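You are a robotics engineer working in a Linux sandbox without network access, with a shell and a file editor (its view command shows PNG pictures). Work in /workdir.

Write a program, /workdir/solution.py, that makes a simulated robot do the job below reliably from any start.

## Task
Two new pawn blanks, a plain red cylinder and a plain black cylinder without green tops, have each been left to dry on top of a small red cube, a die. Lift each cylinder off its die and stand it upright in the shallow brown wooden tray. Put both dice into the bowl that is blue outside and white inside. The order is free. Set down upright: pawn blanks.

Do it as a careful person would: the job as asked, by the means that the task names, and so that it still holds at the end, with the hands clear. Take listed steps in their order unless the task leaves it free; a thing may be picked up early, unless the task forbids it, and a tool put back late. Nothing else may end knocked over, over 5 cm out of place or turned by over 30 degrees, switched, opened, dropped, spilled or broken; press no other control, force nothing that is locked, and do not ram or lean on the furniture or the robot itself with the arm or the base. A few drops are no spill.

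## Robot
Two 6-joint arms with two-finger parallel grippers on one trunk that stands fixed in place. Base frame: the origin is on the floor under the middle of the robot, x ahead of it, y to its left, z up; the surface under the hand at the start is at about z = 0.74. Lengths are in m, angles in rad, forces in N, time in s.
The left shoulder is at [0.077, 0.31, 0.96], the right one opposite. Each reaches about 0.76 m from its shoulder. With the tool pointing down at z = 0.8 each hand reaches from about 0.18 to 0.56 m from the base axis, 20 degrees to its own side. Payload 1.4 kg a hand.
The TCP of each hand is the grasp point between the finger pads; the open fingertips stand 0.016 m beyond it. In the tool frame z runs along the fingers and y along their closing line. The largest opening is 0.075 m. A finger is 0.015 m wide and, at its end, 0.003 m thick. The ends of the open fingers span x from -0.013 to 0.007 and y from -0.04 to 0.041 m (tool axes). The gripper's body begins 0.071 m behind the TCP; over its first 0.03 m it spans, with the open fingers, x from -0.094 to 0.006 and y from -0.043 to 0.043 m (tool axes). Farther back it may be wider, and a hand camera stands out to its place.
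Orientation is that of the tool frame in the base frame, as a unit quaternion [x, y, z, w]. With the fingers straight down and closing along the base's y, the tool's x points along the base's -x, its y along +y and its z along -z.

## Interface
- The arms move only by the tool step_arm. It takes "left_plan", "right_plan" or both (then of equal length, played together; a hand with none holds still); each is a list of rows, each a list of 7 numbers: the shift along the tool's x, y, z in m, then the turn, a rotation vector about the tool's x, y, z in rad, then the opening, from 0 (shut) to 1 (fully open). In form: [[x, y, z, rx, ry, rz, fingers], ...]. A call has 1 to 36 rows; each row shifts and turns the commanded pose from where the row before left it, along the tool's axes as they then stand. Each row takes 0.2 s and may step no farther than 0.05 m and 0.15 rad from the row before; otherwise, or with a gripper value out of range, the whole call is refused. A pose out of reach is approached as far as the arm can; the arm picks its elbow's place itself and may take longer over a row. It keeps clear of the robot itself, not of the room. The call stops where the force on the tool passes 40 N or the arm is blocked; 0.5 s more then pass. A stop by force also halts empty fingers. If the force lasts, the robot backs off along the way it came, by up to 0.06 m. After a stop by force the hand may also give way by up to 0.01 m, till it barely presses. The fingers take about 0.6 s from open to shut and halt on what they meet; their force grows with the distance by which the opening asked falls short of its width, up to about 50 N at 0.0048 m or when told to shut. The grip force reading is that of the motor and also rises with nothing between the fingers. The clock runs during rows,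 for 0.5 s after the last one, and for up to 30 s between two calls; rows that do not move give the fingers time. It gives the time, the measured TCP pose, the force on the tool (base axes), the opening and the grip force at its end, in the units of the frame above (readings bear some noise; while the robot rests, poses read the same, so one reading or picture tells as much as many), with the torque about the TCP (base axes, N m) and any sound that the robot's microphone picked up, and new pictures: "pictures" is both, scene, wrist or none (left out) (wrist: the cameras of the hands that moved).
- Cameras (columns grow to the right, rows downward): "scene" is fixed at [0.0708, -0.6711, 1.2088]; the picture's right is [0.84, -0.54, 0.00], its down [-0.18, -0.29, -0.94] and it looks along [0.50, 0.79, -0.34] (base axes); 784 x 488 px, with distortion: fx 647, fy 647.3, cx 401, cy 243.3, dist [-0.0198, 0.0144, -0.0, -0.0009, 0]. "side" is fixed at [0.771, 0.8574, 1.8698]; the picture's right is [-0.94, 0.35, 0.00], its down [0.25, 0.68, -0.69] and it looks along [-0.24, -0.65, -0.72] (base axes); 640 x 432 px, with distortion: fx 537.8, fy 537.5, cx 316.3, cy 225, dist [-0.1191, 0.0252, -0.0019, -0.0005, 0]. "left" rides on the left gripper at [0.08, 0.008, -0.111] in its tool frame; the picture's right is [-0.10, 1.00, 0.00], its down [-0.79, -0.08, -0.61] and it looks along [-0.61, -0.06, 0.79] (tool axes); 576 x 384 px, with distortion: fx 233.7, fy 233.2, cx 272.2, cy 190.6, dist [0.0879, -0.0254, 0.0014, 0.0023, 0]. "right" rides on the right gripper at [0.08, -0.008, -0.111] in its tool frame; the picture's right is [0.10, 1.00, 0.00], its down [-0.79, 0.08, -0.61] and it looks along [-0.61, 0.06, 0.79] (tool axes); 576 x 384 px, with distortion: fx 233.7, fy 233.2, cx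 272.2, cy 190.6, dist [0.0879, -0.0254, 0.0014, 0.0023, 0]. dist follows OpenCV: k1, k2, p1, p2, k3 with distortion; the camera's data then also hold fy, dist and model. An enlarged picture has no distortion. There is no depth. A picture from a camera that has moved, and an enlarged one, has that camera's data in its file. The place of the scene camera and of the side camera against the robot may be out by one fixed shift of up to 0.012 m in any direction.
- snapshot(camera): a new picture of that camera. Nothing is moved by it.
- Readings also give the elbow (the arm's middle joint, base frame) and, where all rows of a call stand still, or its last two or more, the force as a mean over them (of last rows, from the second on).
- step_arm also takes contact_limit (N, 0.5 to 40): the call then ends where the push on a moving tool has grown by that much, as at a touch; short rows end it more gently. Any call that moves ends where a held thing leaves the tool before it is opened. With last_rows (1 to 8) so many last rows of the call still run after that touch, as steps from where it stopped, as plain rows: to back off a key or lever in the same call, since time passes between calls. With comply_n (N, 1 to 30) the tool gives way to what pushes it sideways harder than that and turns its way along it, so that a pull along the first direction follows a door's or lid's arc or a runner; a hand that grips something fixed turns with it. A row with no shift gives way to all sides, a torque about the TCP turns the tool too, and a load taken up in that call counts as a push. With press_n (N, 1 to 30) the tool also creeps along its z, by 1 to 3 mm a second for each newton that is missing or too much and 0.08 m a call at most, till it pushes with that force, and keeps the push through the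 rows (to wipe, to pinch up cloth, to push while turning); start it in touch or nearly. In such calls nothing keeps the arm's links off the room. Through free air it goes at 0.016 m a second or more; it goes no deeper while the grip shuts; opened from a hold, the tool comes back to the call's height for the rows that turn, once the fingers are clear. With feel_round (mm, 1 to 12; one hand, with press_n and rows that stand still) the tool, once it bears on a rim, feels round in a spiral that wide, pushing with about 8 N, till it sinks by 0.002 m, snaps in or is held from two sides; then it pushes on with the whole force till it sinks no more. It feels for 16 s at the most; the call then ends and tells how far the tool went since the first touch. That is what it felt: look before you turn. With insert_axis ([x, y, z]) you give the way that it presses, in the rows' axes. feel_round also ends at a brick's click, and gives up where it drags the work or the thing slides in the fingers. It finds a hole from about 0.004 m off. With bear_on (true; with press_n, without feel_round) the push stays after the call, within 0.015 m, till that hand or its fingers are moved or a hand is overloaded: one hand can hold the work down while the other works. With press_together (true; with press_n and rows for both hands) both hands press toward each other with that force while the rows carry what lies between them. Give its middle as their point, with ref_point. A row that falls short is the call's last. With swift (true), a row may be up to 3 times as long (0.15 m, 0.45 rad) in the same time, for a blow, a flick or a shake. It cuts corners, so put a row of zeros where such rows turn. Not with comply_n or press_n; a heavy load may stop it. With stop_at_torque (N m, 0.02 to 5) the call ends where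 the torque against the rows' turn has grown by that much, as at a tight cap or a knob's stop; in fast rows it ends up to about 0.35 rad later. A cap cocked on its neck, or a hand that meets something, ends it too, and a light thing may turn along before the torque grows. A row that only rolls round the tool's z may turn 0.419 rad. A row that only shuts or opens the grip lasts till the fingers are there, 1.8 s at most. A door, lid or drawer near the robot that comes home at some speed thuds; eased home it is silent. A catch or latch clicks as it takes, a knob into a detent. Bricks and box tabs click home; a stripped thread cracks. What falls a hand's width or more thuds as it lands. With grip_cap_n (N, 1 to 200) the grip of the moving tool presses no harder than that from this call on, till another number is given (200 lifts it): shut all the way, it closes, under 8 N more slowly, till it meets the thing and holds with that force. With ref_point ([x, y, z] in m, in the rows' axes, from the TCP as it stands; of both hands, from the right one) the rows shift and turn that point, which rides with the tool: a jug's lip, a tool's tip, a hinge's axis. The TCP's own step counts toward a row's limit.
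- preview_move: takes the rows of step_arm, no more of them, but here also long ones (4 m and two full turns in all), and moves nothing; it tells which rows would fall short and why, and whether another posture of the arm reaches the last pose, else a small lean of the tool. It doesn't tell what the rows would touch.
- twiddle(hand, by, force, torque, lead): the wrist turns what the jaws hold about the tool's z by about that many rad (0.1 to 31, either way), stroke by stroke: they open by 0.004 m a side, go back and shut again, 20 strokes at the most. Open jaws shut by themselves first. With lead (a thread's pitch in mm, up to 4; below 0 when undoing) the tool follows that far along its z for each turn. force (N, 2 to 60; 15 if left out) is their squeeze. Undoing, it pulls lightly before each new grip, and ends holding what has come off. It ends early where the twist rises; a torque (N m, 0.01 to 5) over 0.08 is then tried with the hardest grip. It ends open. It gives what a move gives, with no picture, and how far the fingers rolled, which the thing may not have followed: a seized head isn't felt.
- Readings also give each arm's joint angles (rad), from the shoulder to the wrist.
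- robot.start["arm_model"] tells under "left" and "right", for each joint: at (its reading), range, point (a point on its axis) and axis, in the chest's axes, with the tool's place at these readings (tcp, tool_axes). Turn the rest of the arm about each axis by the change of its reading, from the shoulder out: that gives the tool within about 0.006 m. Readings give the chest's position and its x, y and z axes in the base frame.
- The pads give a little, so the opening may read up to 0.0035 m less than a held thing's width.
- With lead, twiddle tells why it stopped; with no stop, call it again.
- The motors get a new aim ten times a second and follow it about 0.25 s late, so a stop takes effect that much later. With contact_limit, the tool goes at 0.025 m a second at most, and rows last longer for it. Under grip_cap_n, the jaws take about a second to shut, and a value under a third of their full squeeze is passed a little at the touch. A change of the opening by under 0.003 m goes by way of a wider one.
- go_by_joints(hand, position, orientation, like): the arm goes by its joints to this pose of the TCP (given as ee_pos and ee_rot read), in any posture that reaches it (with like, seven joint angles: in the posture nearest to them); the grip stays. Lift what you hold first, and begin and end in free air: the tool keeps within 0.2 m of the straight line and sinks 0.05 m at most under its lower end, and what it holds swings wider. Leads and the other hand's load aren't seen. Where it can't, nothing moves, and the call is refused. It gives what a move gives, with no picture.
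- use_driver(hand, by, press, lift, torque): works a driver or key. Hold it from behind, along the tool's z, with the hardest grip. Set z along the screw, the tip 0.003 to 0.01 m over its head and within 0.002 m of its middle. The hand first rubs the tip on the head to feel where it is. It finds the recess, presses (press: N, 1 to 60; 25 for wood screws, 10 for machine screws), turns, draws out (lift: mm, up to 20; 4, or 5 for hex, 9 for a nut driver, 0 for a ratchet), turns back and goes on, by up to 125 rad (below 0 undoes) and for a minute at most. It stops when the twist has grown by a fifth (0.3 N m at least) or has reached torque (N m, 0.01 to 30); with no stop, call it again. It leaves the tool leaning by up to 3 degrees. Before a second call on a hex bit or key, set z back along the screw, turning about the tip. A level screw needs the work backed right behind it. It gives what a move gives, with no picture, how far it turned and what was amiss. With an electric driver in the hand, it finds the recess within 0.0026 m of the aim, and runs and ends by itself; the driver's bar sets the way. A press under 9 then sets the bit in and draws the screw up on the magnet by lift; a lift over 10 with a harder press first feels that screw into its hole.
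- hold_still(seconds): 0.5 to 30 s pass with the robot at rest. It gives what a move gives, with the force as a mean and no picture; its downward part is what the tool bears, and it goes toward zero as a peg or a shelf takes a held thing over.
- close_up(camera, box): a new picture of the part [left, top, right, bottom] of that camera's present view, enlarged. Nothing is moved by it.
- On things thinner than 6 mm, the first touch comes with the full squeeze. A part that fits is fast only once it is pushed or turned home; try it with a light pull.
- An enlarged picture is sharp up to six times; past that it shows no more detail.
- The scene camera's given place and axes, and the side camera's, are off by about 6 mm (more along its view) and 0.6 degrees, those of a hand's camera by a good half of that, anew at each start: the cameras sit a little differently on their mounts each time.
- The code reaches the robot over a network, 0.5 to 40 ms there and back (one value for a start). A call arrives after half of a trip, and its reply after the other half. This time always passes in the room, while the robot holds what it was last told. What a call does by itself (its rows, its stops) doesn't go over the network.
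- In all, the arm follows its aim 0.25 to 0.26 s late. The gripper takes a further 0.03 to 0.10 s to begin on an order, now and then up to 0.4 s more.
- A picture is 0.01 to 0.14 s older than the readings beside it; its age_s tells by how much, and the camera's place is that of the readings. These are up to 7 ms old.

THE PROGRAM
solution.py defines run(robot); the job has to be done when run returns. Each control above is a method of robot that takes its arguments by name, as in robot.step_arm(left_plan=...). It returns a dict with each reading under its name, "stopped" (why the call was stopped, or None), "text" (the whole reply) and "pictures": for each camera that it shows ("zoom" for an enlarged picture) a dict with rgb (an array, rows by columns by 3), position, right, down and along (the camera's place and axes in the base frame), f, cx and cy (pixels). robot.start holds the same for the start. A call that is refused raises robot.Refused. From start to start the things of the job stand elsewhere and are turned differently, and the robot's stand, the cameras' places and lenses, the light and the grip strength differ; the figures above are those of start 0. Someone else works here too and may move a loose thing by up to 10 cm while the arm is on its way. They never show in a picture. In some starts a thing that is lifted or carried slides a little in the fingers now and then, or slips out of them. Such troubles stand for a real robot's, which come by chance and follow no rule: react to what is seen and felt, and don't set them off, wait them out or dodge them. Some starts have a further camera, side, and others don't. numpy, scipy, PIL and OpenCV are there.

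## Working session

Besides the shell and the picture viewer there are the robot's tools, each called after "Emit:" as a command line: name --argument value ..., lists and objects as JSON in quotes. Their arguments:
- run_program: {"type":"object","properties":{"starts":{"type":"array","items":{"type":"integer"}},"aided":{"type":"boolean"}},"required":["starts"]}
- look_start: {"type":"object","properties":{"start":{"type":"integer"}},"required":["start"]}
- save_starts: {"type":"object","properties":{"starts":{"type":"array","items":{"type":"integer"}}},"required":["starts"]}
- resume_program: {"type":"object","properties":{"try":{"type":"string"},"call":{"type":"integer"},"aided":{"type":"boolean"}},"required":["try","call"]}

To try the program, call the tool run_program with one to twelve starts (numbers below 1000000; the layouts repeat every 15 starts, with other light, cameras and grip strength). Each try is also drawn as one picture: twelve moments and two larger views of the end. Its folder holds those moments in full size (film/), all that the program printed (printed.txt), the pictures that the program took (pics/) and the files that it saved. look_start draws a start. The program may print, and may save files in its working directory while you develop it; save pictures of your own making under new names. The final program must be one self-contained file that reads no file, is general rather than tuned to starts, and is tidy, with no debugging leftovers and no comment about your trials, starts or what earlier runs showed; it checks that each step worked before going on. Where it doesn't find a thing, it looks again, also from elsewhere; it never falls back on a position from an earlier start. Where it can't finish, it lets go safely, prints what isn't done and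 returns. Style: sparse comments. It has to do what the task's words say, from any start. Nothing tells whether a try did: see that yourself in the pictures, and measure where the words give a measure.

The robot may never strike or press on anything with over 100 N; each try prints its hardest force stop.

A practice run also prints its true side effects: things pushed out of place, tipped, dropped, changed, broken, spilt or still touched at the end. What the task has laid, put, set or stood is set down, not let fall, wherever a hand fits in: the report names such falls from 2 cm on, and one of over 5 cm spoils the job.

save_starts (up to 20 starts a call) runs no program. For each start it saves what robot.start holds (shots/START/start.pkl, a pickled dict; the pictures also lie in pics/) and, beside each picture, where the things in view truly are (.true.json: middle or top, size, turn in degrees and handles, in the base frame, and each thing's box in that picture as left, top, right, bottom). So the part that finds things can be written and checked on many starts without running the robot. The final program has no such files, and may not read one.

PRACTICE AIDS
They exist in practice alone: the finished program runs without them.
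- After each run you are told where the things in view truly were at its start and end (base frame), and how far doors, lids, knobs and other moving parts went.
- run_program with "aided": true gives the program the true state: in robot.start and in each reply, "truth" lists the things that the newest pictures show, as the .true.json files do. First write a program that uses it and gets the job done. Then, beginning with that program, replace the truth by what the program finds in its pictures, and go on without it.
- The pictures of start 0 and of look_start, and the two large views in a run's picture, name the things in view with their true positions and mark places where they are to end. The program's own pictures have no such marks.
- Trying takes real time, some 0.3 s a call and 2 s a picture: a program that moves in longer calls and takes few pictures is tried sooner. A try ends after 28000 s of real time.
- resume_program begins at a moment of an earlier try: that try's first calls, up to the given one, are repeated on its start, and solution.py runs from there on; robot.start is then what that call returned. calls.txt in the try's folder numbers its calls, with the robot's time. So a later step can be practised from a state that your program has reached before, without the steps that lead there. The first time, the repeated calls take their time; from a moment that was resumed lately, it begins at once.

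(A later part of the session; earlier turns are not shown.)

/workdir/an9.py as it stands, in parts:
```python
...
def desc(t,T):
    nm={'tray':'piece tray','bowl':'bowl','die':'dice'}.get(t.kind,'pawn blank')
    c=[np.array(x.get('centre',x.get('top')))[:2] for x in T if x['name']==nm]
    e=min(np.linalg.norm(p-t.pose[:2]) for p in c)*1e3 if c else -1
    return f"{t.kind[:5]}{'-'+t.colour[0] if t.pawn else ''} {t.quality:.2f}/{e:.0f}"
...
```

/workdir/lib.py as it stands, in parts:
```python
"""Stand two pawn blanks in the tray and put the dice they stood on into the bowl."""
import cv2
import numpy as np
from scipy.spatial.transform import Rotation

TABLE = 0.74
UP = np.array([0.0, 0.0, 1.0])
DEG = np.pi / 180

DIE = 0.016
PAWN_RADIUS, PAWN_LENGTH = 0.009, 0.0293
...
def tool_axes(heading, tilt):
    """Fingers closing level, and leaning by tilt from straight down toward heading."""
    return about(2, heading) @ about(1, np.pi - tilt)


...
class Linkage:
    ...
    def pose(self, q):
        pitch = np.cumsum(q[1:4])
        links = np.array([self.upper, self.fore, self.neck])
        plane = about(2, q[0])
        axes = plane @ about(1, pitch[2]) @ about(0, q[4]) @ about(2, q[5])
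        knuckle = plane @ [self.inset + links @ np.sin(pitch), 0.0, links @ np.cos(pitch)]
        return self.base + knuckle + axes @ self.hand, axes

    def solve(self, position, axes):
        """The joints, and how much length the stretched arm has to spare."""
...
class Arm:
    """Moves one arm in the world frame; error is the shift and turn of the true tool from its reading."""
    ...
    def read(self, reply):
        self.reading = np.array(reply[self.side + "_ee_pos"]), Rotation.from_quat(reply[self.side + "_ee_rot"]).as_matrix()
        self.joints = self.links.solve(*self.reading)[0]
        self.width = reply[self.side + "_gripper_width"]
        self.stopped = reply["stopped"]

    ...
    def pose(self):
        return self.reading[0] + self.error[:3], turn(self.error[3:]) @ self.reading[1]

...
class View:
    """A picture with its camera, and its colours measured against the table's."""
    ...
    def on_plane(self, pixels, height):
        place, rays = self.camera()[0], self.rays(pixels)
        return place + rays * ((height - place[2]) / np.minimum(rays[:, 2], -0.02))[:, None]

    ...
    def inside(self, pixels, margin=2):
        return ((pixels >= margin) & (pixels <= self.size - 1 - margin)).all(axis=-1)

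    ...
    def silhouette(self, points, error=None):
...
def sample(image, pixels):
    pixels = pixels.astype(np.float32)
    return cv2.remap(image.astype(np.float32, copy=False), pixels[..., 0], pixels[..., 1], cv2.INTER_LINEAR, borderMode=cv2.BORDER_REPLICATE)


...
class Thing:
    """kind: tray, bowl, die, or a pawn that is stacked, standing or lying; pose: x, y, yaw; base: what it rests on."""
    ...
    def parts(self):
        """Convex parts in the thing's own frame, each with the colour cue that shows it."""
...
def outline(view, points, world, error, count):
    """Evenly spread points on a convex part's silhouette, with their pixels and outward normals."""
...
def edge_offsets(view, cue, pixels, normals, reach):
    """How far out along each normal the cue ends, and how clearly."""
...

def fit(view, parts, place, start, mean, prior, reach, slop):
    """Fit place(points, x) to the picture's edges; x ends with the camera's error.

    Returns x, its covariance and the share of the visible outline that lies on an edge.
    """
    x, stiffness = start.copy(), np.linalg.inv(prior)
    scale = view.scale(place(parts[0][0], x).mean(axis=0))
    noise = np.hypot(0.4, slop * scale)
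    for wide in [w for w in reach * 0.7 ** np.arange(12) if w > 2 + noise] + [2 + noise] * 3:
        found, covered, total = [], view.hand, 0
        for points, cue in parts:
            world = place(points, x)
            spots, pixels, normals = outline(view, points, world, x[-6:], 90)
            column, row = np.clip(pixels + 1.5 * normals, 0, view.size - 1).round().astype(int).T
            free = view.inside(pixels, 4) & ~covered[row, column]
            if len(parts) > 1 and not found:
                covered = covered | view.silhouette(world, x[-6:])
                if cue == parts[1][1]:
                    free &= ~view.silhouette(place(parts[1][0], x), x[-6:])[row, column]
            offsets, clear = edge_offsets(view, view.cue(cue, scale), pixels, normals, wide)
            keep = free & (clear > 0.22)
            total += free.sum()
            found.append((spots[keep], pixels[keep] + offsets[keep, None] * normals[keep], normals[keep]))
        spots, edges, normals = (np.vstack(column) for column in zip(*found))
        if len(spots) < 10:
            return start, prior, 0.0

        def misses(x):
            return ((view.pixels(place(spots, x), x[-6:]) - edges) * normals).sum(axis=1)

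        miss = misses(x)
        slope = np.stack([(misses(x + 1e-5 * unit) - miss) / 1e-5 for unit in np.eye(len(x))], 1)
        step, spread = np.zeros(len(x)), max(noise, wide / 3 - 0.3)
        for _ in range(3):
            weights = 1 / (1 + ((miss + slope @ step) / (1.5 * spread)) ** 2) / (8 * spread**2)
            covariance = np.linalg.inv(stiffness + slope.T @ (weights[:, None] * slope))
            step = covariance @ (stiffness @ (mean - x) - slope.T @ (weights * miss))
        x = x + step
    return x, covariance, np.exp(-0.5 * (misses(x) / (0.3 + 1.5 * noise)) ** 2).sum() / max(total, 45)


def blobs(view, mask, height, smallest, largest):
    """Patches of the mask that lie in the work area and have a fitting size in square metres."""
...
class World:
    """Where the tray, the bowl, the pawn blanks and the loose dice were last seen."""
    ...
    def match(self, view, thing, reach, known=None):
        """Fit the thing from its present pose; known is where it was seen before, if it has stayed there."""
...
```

View /workdir/v/a.png

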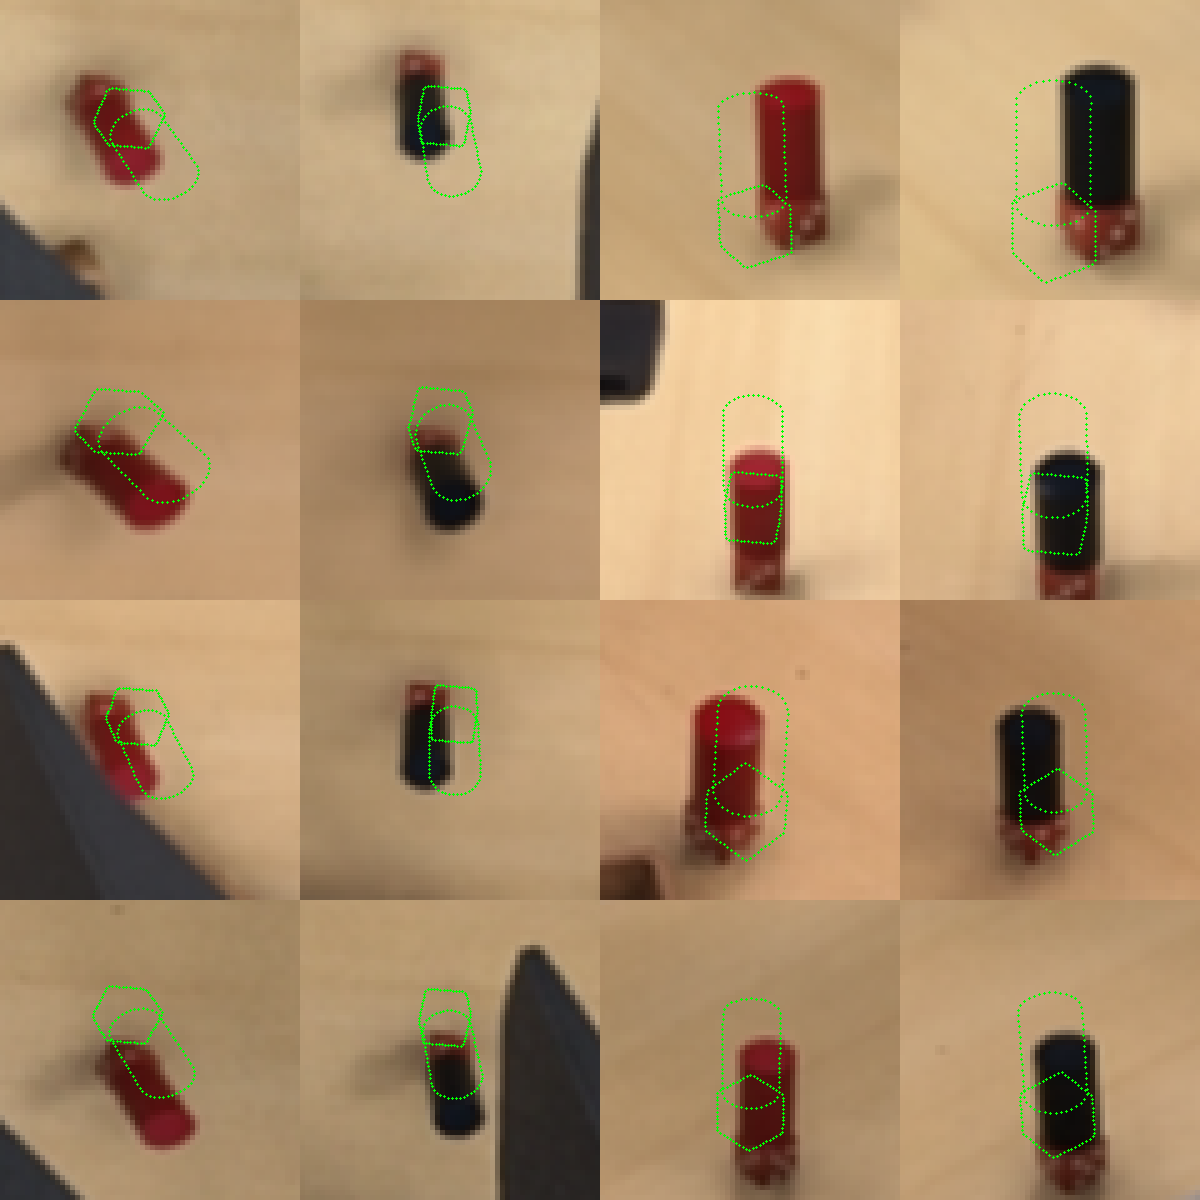

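```bash
cd /workdir && python3 - <<'E'
import json
T=json.load(open('shots/0/pics/000_scene.true.json'))['things']
for t in T:
    if t['name'] in('pawn blank','dice','bowl','piece tray'):print(t)
import re
p='parts/d_fit.py';s=open(p).read()
i=s.index('def fit(')
s=s[:i]+'''def fit(view, parts, place, start, mean, prior, reach, slop):
    """Fit place(points, x) to the picture's edges; x ends with the camera's error.

    Returns x, its covariance and the share of the visible outline that lies on an edge.
    """
    scale = view.scale(place(parts[0][0], start).mean(axis=0))
    noise = np.hypot(0.4, slop * scale)
    # One more unknown goes in front: how far blur moves all edges inward.
    x, mean = np.r_[BLUR, start], np.r_[BLUR, mean]
    stiffness = np.linalg.inv(block_diag(np.hypot(0.3, slop * scale / 2) ** 2, prior))
    for wide in [w for w in reach * 0.7 ** np.arange(12) if w > 2 + noise] + [2 + noise] * 3:
        found, covered, total = [], view.hand, 0
        for points, cue in parts:
            world = place(points, x[1:])
            spots, pixels, normals = outline(view, points, world, x[-6:], 90)
            column, row = np.clip(pixels + 1.5 * normals, 0, view.size - 1).round().astype(int).T
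            free = view.inside(pixels, 4) & ~covered[row, column]
            if len(parts) > 1 and not found:
                covered = covered | view.silhouette(world, x[-6:])
                if cue == parts[1][1]:
                    free &= ~view.silhouette(place(parts[1][0], x[1:]), x[-6:])[row, column]
            offsets, clear = edge_offsets(view, view.cue(cue, scale), pixels, normals, wide)
            keep = free & (clear > 0.22)
            total += free.sum()
            found.append((spots[keep], pixels[keep] + offsets[keep, None] * normals[keep], normals[keep]))
        spots, edges, normals = (np.vstack(column) for column in zip(*found))
        if len(spots) < 10:
            return start, prior, 0.0

        def misses(x):
            return ((view.pixels(place(spots, x[1:]), x[-6:]) - edges) * normals).sum(axis=1) - x[0]

        miss = misses(x)
        slope = np.stack([(misses(x + 1e-5 * unit) - miss) / 1e-5 for unit in np.eye(len(x))], 1)
        step, spread = np.zeros(len(x)), max(noise, wide / 3 - 0.3)
        for _ in range(3):
            weights = 1 / (1 + ((miss + slope @ step) / (1.5 * spread)) ** 2) / (8 * spread**2)
            covariance = np.linalg.inv(stiffness + slope.T @ (weights[:, None] * slope))
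            step = covariance @ (stiffness @ (mean - x) - slope.T @ (weights * miss))
        x = x + step
    fit.blur = x[0]
    return x[1:], covariance[1:, 1:], np.exp(-0.5 * (misses(x) / (0.3 + 1.5 * noise)) ** 2).sum() / max(total, 45)
'''
open(p,'w').write(s)
p='parts/a_head.py';s=open(p).read()
s=s.replace("from scipy.spatial","from scipy.linalg import block_diag\nfrom scipy.spatial").replace("DEG = np.pi / 180\n","DEG = np.pi / 180\nBLUR = 0.2\n")
open(p,'w').write(s)
E
cat > mk.sh <<'E'
cd /workdir; cat parts/a_head.py parts/b_arm.py parts/c_view.py parts/d_fit.py parts/e_world.py > lib.py
[ -f parts/f_plan.py ] && cat parts/f_plan.py >> lib.py
[ -f parts/g_job.py ] && cat parts/g_job.py >> lib.py
true
E
sh mk.sh; cat > dbg3.py <<'E'
import pickle,numpy as np,cv2,sys,time,json
from lib import *
from types import SimpleNamespace as NS
for s in range(0,24,1):
  d=pickle.load(open(f'shots/{s}/start.pkl','rb'))
  T=[t for c in d['pictures'] for t in json.load(open(f'shots/{s}/pics/000_{c}.true.json'))['things']]
  cy=sorted({tuple(t['centre']) for t in T if t['name']=='pawn blank'},key=lambda p:-p[1])
  o=f'{s:2d}'
  for cam in('right','scene'):
    A=Arm(NS(start=d),cam) if cam in('left','right') else None
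    v=View(d['pictures'][cam],A);W=World()
    for c,col in zip(cy,('red','black')):
        bl=[b for b in blobs(v,v.masks[col]&~v.hand,TABLE+.018,.00005,.0014) if np.linalg.norm(b[2][:2]-c[:2])<.05]
        if not bl: o+=' |      -      ';continue
        b=max(bl,key=lambda b:b[0].sum())
        t=Thing('stacked',[0,0,0],col);t.pose[:2]=v.on_plane(b[1],TABLE+(.024 if col=='red' else .031))[0,:2]
        p0=t.pose.copy();W.match(v,t,4)
        o+=f' | {t.quality:.2f} b{fit.blur:5.2f} {np.linalg.norm((t.pose-p0)[:2])*1e3:3.0f}'
  print(o)
E
python3 dbg3.py
```

```text
{'name': 'pawn blank', 'centre': [0.43, 0.05, 0.771], 'size': [0.018, 0.018, 0.029], 'yaw': -90.0, 'tilt': 0, 'foot_top_z': [0.756, 0.785], 'box': [342, 326, 356, 351]}
{'name': 'piece tray', 'top': [0.586, 0.088, 0.745], 'size': [0.136, 0.086], 'yaw': 41.0}
{'name': 'pawn blank', 'centre': [0.43, -0.1, 0.771], 'size': [0.018, 0.018, 0.029], 'yaw': -90.0, 'tilt': 0, 'foot_top_z': [0.756, 0.785], 'box': [400, 374, 416, 404]}
{'name': 'dice', 'centre': [0.43, 0.05, 0.748], 'size': [0.016, 0.016, 0.016], 'yaw': -90.0, 'tilt': 0, 'foot_top_z': [0.74, 0.756], 'box': [343, 349, 357, 361]}
{'name': 'bowl', 'centre': [0.623, -0.167, 0.774], 'size': [0.15, 0.148, 0.068], 'yaw': 15.0, 'tilt': 0, 'foot_top_z': [0.74, 0.808], 'box': [505, 314, 629, 403]}
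{'name': 'dice', 'centre': [0.43, -0.1, 0.748], 'size': [0.016, 0.016, 0.016], 'yaw': -90.0, 'tilt': 0, 'foot_top_z': [0.74, 0.756], 'box': [400, 399, 417, 415]}
 0 | 0.97 b 0.35   8 | 0.88 b 0.44   8 | 0.97 b 0.19  10 | 0.95 b 0.21   5
 1 | 0.96 b 0.32   2 | 0.87 b 0.39   2 | 0.95 b 0.35   4 | 0.77 b 0.45   5
 2 | 0.95 b 0.28  13 | 0.87 b 0.53   9 | 0.98 b 0.35   1 | 0.91 b 0.39   4
 3 | 0.97 b 0.48  10 | 0.85 b 0.55  11 | 0.97 b 0.20   3 | 0.92 b 0.28   3
 4 |      -       | 0.87 b 0.26   1 | 0.92 b 0.34   2 | 0.92 b 0.31   2
 5 | 0.95 b 0.45   6 | 0.88 b 0.47   6 | 0.98 b 0.35   1 | 0.87 b 0.44   3
 6 | 0.98 b 0.17   5 | 0.88 b 0.25   6 | 0.96 b 0.31   0 | 0.93 b 0.34   4
 7 | 0.97 b 0.20   3 | 0.85 b 0.29   4 | 0.96 b 0.30   4 | 0.89 b 0.25   3
 8 | 0.96 b 0.28   3 | 0.89 b 0.29   2 | 0.73 b 0.24   6 | 0.84 b 0.24   4
 9 | 0.98 b 0.17   6 |      -       | 0.97 b 0.16   5 | 0.85 b 0.24   1
10 | 0.96 b 0.29   4 | 0.86 b 0.36   6 | 0.88 b 0.45   5 | 0.71 b 0.53   5
11 | 0.96 b 0.22   5 | 0.86 b 0.52   9 | 0.95 b 0.34   3 | 0.85 b 0.40   4
12 | 0.98 b 0.23   4 | 0.90 b 0.50  11 | 0.96 b 0.25   3 | 0.96 b 0.28  10
13 | 0.98 b 0.14   4 | 0.91 b 0.29   5 | 0.93 b 0.43   1 | 0.92 b 0.34   2
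14 | 0.96 b 0.60  13 | 0.88 b 0.57  10 | 0.99 b 0.14   6 | 0.95 b 0.20   8
15 | 0.96 b 0.45  10 | 0.87 b 0.58   9 | 0.97 b 0.21   4 | 0.94 b 0.32   6
16 | 0.94 b 0.44   5 | 0.87 b 0.53   5 | 0.94 b 0.31   3 | 0.85 b 0.34   4
17 | 0.98 b 0.23  10 | 0.85 b 0.39   5 | 0.97 b 0.40   3 | 0.90 b 0.45   5
18 | 0.98 b 0.41   7 | 0.84 b 0.34   7 | 0.94 b 0.32   2 | 0.94 b 0.24   1
19 | 0.97 b 0.20  11 | 0.93 b 0.43   2 | 0.98 b 0.17   7 | 0.91 b 0.23   3
20 | 0.97 b 0.27   4 | 0.87 b 0.27   5 | 0.94 b 0.52   5 | 0.89 b 0.49   4
21 |      -       | 0.88 b 0.22   7 | 0.97 b 0.26   4 | 0.93 b 0.27   2
22 | 0.95 b 0.35   3 | 0.83 b 0.66   5 | 0.96 b 0.22   5 | 0.88 b 0.34   3
23 | 0.98 b 0.27   1 | 0.87 b 0.29   2 | 0.98 b 0.16   8 | 0.89 b 0.19   6
```

```bash
cd /workdir && sed -i 's/^BLUR = 0.2/BLUR = 0.35/' parts/a_head.py && sh mk.sh && cat > dbg4.py <<'E'
import pickle,numpy as np,cv2,sys,time,json
from lib import *
from types import SimpleNamespace as NS
from PIL import Image
ims=[]
for s in (0,6,10):
    L=pickle.load(open(f'runs/004_start{s}/log.pkl','rb'))
    for e in L:
        if e['tag'] not in('cyl_hover','die_hover'):continue
        A=NS(reading=e['read'],width=e['width'],error=np.zeros(6),mount=np.zeros(3),covariance=np.eye(6))
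        w=View(e['pic'],A);v=View(e['zoom'],A,w)
        im=e['zoom']['rgb'];m=np.dstack([v.masks['red'],v.cues['red']>.5,v.masks['black']]).astype(np.uint8)*255
        ims.append(np.vstack([im[40:340,190:390],m[40:340,190:390]]))
Image.fromarray(np.vstack([np.hstack(ims[:6]),np.hstack(ims[6:])])).save('v/a.png')
E
python3 dbg4.py
```

```text
(no output)
```

View /workdir/v/a.png

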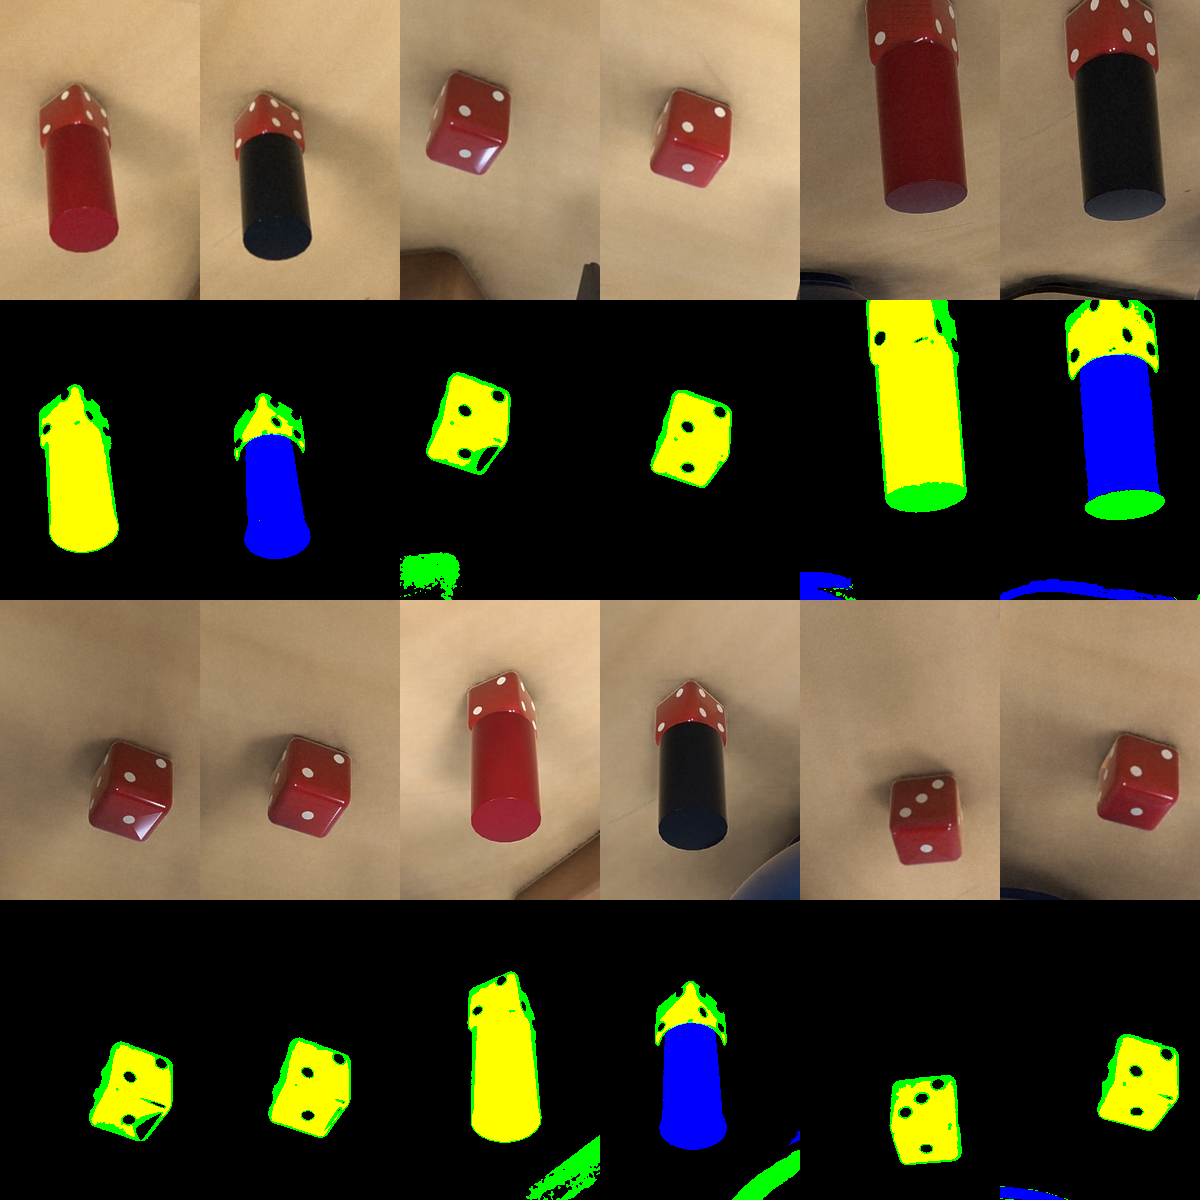

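```bash
cd /workdir && cat > lay.py <<'E'
import json,glob,numpy as np,cv2,pickle
from PIL import Image
from lib import *
ims=[]
for s in range(15):
    T={}
    for k in (s,s+15,s+30):
        for f in glob.glob(f'shots/{k}/pics/*.true.json'):
            for t in json.load(open(f))['things']:
                T[(t['name'],tuple(t.get('centre',t.get('top'))))]=t
    if s==0: print({k[0] for k in T})
    best=None
    for k in (s,s+15,s+30):
        try:d=pickle.load(open(f'shots/{k}/start.pkl','rb'))
        except:continue
        if 'side' in d['pictures']:best=d
    if best is None: best=d;cam='scene'
    else: cam='side'
    v=View(best['pictures'][cam])
    g=np.stack(np.meshgrid(np.linspace(.55,-.45,380),np.linspace(.95,.1,323),TABLE),-1).reshape(-1,3)[:,[1,0,2]]
    im=sample(v.rgb,v.pixels(g).reshape(323,380,2)).astype(np.uint8)
    cv2.putText(im,str(s),(5,20),0,.7,(0,255,255),2)
    for y in(.3,-.3):cv2.circle(im,(int((.55-y)*380),322),6,(0,255,0),-1)
    ims.append(im)
ims.append(ims[0]*0)
Image.fromarray(np.vstack([np.hstack(ims[i:i+4]) for i in range(0,16,4)])).save('v/a.png')
E
python3 lay.py
```

```text
{'chess rook', 'kitchen scale tare button', 'dice', 'bowl', 'piece tray', 'chess pawn', 'pawn blank'}
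```

View /workdir/v/a.png

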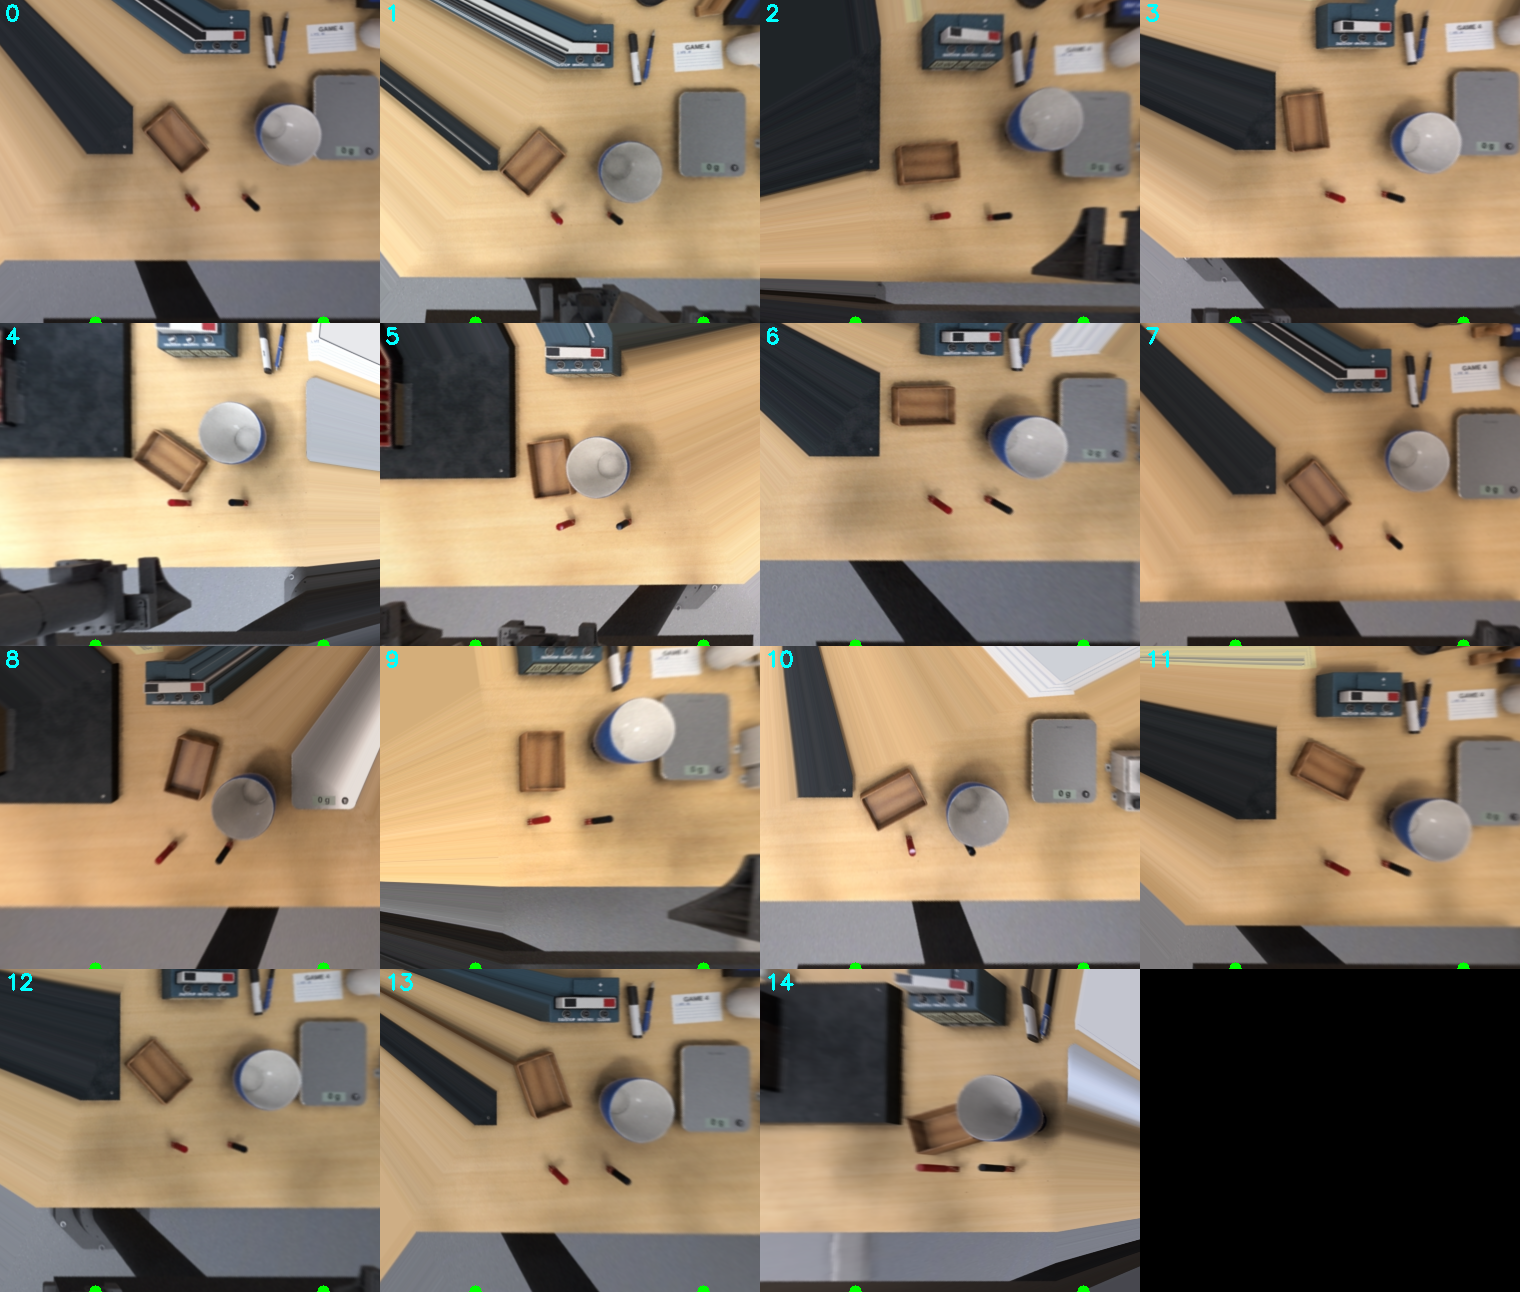

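```bash
cd /workdir && python3 - <<'E'
import pickle,numpy as np
L=pickle.load(open('runs/004_start0/log.pkl','rb'))
e=L[3]
for k in('pic','zoom'):print({a:(b if a!='rgb' else b.shape) for a,b in e[k].items()})
d=pickle.load(open('shots/0/start.pkl','rb'));print(d.keys());print(d['arm_model']['left']['range'])
E
ls runs/004_start0 runs/004_start0/pics | head -30; head -30 runs/004_start0/calls.txt | cut -c1-200; df -h /workdir | tail -1; cat runs/004_start0/printed.txt | sed -n 1,40p | cut -c1-170
```

```text
{'position': array([0.3328, 0.1237, 0.8852]), 'right': array([0.6249, 0.7792, 0.0486]), 'down': array([ 0.2942, -0.2928,  0.9098]), 'along': array([ 0.7231, -0.5542, -0.4121]), 'f': 233.7, 'cx': 272.2, 'cy': 190.6, 'fy': 233.2, 'dist': array([ 0.0879, -0.0254,  0.0014,  0.0023,  0.    ]), 'model': 'radial', 'age_s': 0.032, 'rgb': (384, 576, 3)}
{'position': array([0.3328, 0.1237, 0.8852]), 'right': array([0.6249, 0.7792, 0.0486]), 'down': array([ 0.2942, -0.2928,  0.9098]), 'along': array([ 0.7232, -0.5542, -0.4121]), 'f': 596.4, 'cx': 299.0, 'cy': 413.9, 'age_s': 0.042, 'rgb': (384, 576, 3)}
dict_keys(['stopped', 'text', 't', 'left_ee_pos', 'left_ee_rot', 'left_wrist_force', 'left_ft_torque', 'left_gripper_width', 'left_grip_force', 'left_joint angles', 'left_elbow', 'right_ee_pos', 'right_ee_rot', 'right_wrist_force', 'right_ft_torque', 'right_gripper_width', 'right_grip_force', 'right_joint angles', 'right_elbow', 'chest position', 'chest axes', 'pictures', 'arm_model'])
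[[-2.58309, 3.01942], [-1.53589, 2.05949], [0.0, 0.0], [0.03491, 3.05433], [-1.53589, 1.53589], [0.03491, 3.10669], [-2.05949, 2.05949]]
runs/004_start0:
calls.txt
film
film.png
log.pkl
pics
printed.txt
solution.py

runs/004_start0/pics:
000_left.json
000_left.png
000_right.json
000_right.png
000_scene.json
000_scene.png
000_side.json
000_side.png
001_left.json
001_left.png
002_zoom.json
002_zoom.png
003_right.json
003_right.png
004_zoom.json
004_zoom.png
007_left.json
007_left.png
010_left.json
010_left.png
1 0.1 s snapshot
2 0.1 s close_up
3 0.1 s snapshot
4 0.1 s close_up
5 2.0 s step_arm
6 4.8 s step_arm
7 4.8 s snapshot
8 6.9 s step_arm
9 6.9 s snapshot
10 6.9 s close_up
11 8.2 s step_arm
12 9.1 s step_arm
13 9.8 s step_arm
14 10.5 s step_arm
15 11.2 s step_arm
16 11.2 s snapshot
17 11.2 s close_up
18 12.6 s step_arm
19 13.3 s step_arm
20 14.6 s step_arm
21 14.6 s snapshot
22 14.7 s close_up
23 17.2 s step_arm
24 17.2 s snapshot
25 17.2 s close_up
26 18.7 s step_arm
27 18.8 s snapshot
28 18.8 s close_up
29 19.5 s step_arm
30 20.2 s step_arm
/dev/vda        252G  1.8G   80G   3% /
tilt 28.0
hover left err mm [ 1.5556 -2.6519 -2.044 ] w 0.0499 bias [0. 4. 6. 2. 0. 0.] None
near left err mm [-1.9444  1.3481 -3.744 ] w 0.0499 bias [1. 1. 2. 1. 2. 0.] None
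  servo left err mm [ 1.1556 -1.3519 -1.844 ] w 0.0499 bias [1. 1. 2. 1. 2. 0.] None
  servo left err mm [-1.2444  2.0481 -3.544 ] w 0.0499 bias [ 1. -6.  2.  1.  1.  0.] None
  servo left err mm [-1.8444  0.3481 -0.544 ] w 0.0499 bias [ 1. -6. -4.  1.  1.  0.] None
  servo left err mm [-0.0444  0.7481 -0.544 ] w 0.0499 bias [ 1. -6. -4.  1.  1.  0.] None
shut left err mm [0.5556 0.3481 0.056 ] w 0.0172 bias [ 1. -6. -4.  1.  1.  0.] None
lift left err mm [ 2.9556 -0.9519  2.456 ] w 0.0172 bias [-1. -6. -4.  1.  1.  0.] None
over left err mm [ 2.1307 -2.8036  1.456 ] w 0.0172 bias [ -0.   3. -10.   6.   0.   0.] None
low left err mm [-0.1693  0.6964 -0.644 ] w 0.0172 bias [-0.  3. -6.  2.  0.  0.] None
  down 0.004 left err mm [-0.0693  0.9964 -1.744 ] w 0.0172 bias [-0.  3.  3. -6.  0.  1.] None
  down 0.001 left err mm [ 2.6307 -0.5036  0.456 ] w 0.0172 bias [-0.  3.  3. -6.  0.  1.] None
  down -0.002 left err mm [ 1.8307 -1.3036  2.056 ] w 0.0172 bias [-0.  6.  3.  2. -1.  1.] None
  down -0.005 left err mm [ 1.7307 -1.5036  5.056 ] w 0.0172 bias [-0. 14.  5.  2. -1.  1.] None
open left err mm [ 1.6307 -0.3036 -0.644 ] w 0.0343 bias [-0. 14.  7.  2. -1.  1.] None
tilt 28.0
hover left err mm [-0.1252 -2.5789 -1.344 ] w 0.0503 bias [-0. -1.  5.  2.  1.  0.] None
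near left err mm [-0.7252  0.3211 -1.944 ] w 0.0503 bias [ 0. -1.  5.  2.  1.  5.] None
  servo left err mm [-0.9252  1.5211 -2.344 ] w 0.0503 bias [ 0. -0.  5.  2.  1.  5.] None
  servo left err mm [-1.2252  2.8211 -2.744 ] w 0.0503 bias [ 0. -0. -3.  2.  1.  2.] None
  servo left err mm [0.4748 0.0211 0.456 ] w 0.0503 bias [ 0. -0. -3.  2.  1.  2.] None
shut left err mm [ 1.5748 -0.8789  1.556 ] w 0.0172 bias [ 0. -0. -3.  2.  1.  2.] None
lift left err mm [1.1748 0.0211 0.556 ] w 0.0172 bias [-0. -0. -3.  4.  1.  2.] None
over left err mm [ 0.4469 -0.904   0.056 ] w 0.0172 bias [ -0.  -0.  -1. -11.   0.   0.] None
low left err mm [ 3.9469 -1.104   1.956 ] w 0.0172 bias [ -0.  -0.   7. -11.   3.   0.] None
  down 0.004 left err mm [ 0.9469 -0.104  -1.644 ] w 0.0172 bias [ -0.  -0.   7. -11.   3.   0.] None
  down 0.001 left err mm [ 1.3469 -0.104   1.456 ] w 0.0172 bias [-0.  4.  3. -3.  3.  0.] None
  down -0.002 left err mm [ 0.3469 -0.804   1.556 ] w 0.0172 bias [-0.  4.  3. -3.  3.  0.] None
  down -0.005 left err mm [ 2.2469 -0.904   4.056 ] w 0.0172 bias [-0.  8. 10. -6.  3.  0.] None
open left err mm [ 4.8469  0.296  -0.544 ] w 0.0335 bias [-0.  8. 10. -6.  5.  0.] None
tilt 28.0 head 14.999999999999998
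hover right err mm [-4.0653 -4.7849 -3.744 ] w 0.0499 bias [ 0.  6. -7. -0. -0. -1.] None
near right err mm [ 1.0347 -0.6849 -1.544 ] w 0.0499 bias [ 0.  6. -1. -3. -1. -1.] None
  servo right err mm [-1.5653 -0.5849 -2.644 ] w 0.0499 bias [ 0.  6. -1. -4. -4. -1.] None
  servo right err mm [ 0.2347 -0.5849 -2.244 ] w 0.0499 bias [ 0.  0.  0. -4. -4.  1.] None
  servo right err mm [-2.5653  0.1151 -2.944 ] w 0.0499 bias [ 0. -4.  0. -3. -2.  1.] None
  servo right err mm [ 0.3347 -0.9849 -0.144 ] w 0.0499 bias [ 0. -6.  0. -3. -1.  1.] None
shut right err mm [ 1.8347 -0.1849  1.156 ] w 0.0148 bias [ 0. -6.  0. -3. -1.  1.] None
lift right err mm [0.8347 2.1151 1.556 ] w 0.0148 bias [ 0. -8.  0. -3. -1.  1.] None
```

```bash
cd /workdir && python3 - <<'E'
import pickle,numpy as np
from lib import *
from types import SimpleNamespace as NS
d=pickle.load(open('shots/0/start.pkl','rb'));A=Arm(NS(start=d),'left')
print(A.joints,d['left_joint angles'],A.links.base,A.links.upper,A.links.fore,A.links.neck,A.links.hand)
for t in(-45,-38,-30,0,10,30,48):
  for h in (0,45,90):
    o=''
    for r in np.arange(.2,.72,.04):
        p=np.array([.06+r,.3,.765 if t not in(0,10) else .92]);q,sp=A.links.solve(p,tool_axes(h*DEG,t*DEG))
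        o+=f' {q[3]:5.2f}' if sp>0 else '   -  '
    print(f'{t:4d}{h:3d}',o)
E
```

```text
[ 0.52251053  0.08753603  1.43218892  1.61861986 -0.00966695  0.52052623] [-0.522, 0.087, 0.0, 1.672, 1.377, 1.581, -0.52] [0.06   0.3002 0.9601] 0.26400560600108486 0.25223360204381967 0.07405873145131846 [0.04398401 0.         0.16630892]
 -45  0   1.46  1.60  1.77  2.02   -     -     -     -     -     -     -     -     -  
 -45 45   1.32  1.43  1.57  1.73  1.98   -     -     -     -     -     -     -     -  
 -45 90   0.89  0.93  0.98  1.05  1.13  1.22  1.35  1.57   -     -     -     -     -  
 -38  0   1.33  1.46  1.61  1.80   -     -     -     -     -     -     -     -     -  
 -38 45   1.20  1.31  1.42  1.57  1.75   -     -     -     -     -     -     -     -  
 -38 90   0.80  0.84  0.89  0.96  1.04  1.14  1.27  1.45   -     -     -     -     -  
 -30  0   1.19  1.30  1.43  1.58  1.81   -     -     -     -     -     -     -     -  
 -30 45   1.07  1.16  1.27  1.39  1.55  1.79   -     -     -     -     -     -     -  
 -30 90   0.71  0.76  0.81  0.88  0.97  1.07  1.19  1.36   -     -     -     -     -  
   0  0   1.32  1.32  1.34  1.39  1.46  1.57  1.77   -     -     -     -     -     -  
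   0 45   1.32  1.32  1.33  1.37  1.44  1.53  1.69   -     -     -     -     -     -  
   0 90   1.34  1.32  1.32  1.34  1.39  1.46  1.56  1.75   -     -     -     -     -  
  10  0   1.19  1.16  1.16  1.18  1.23  1.30  1.40  1.60   -     -     -     -     -  
  10 45   1.24  1.21  1.21  1.23  1.27  1.34  1.45  1.64   -     -     -     -     -  
  10 90   1.36  1.33  1.33  1.35  1.39  1.46  1.57  1.76   -     -     -     -     -  
  30  0  -0.09 -0.08 -0.03  0.03  0.10  0.18  0.27  0.37  0.49  0.64  0.85   -     -  
  30 45   0.18  0.19  0.22  0.28  0.35  0.42  0.52  0.62  0.75  0.93   -     -     -  
  30 90   0.69  0.73  0.78  0.84  0.92  1.02  1.13  1.28  1.52   -     -     -     -  
  48  0  -1.22 -0.89 -0.74 -0.63 -0.53 -0.43 -0.33 -0.23 -0.12 -0.00  0.13  0.30  0.58
  48 45  -0.06 -0.12 -0.12 -0.09 -0.03  0.03  0.11  0.20  0.30  0.43  0.59  0.93   -  
  48 90   0.93  0.96  0.99  1.05  1.11  1.20  1.31  1.47   -     -     -     -     -  
```

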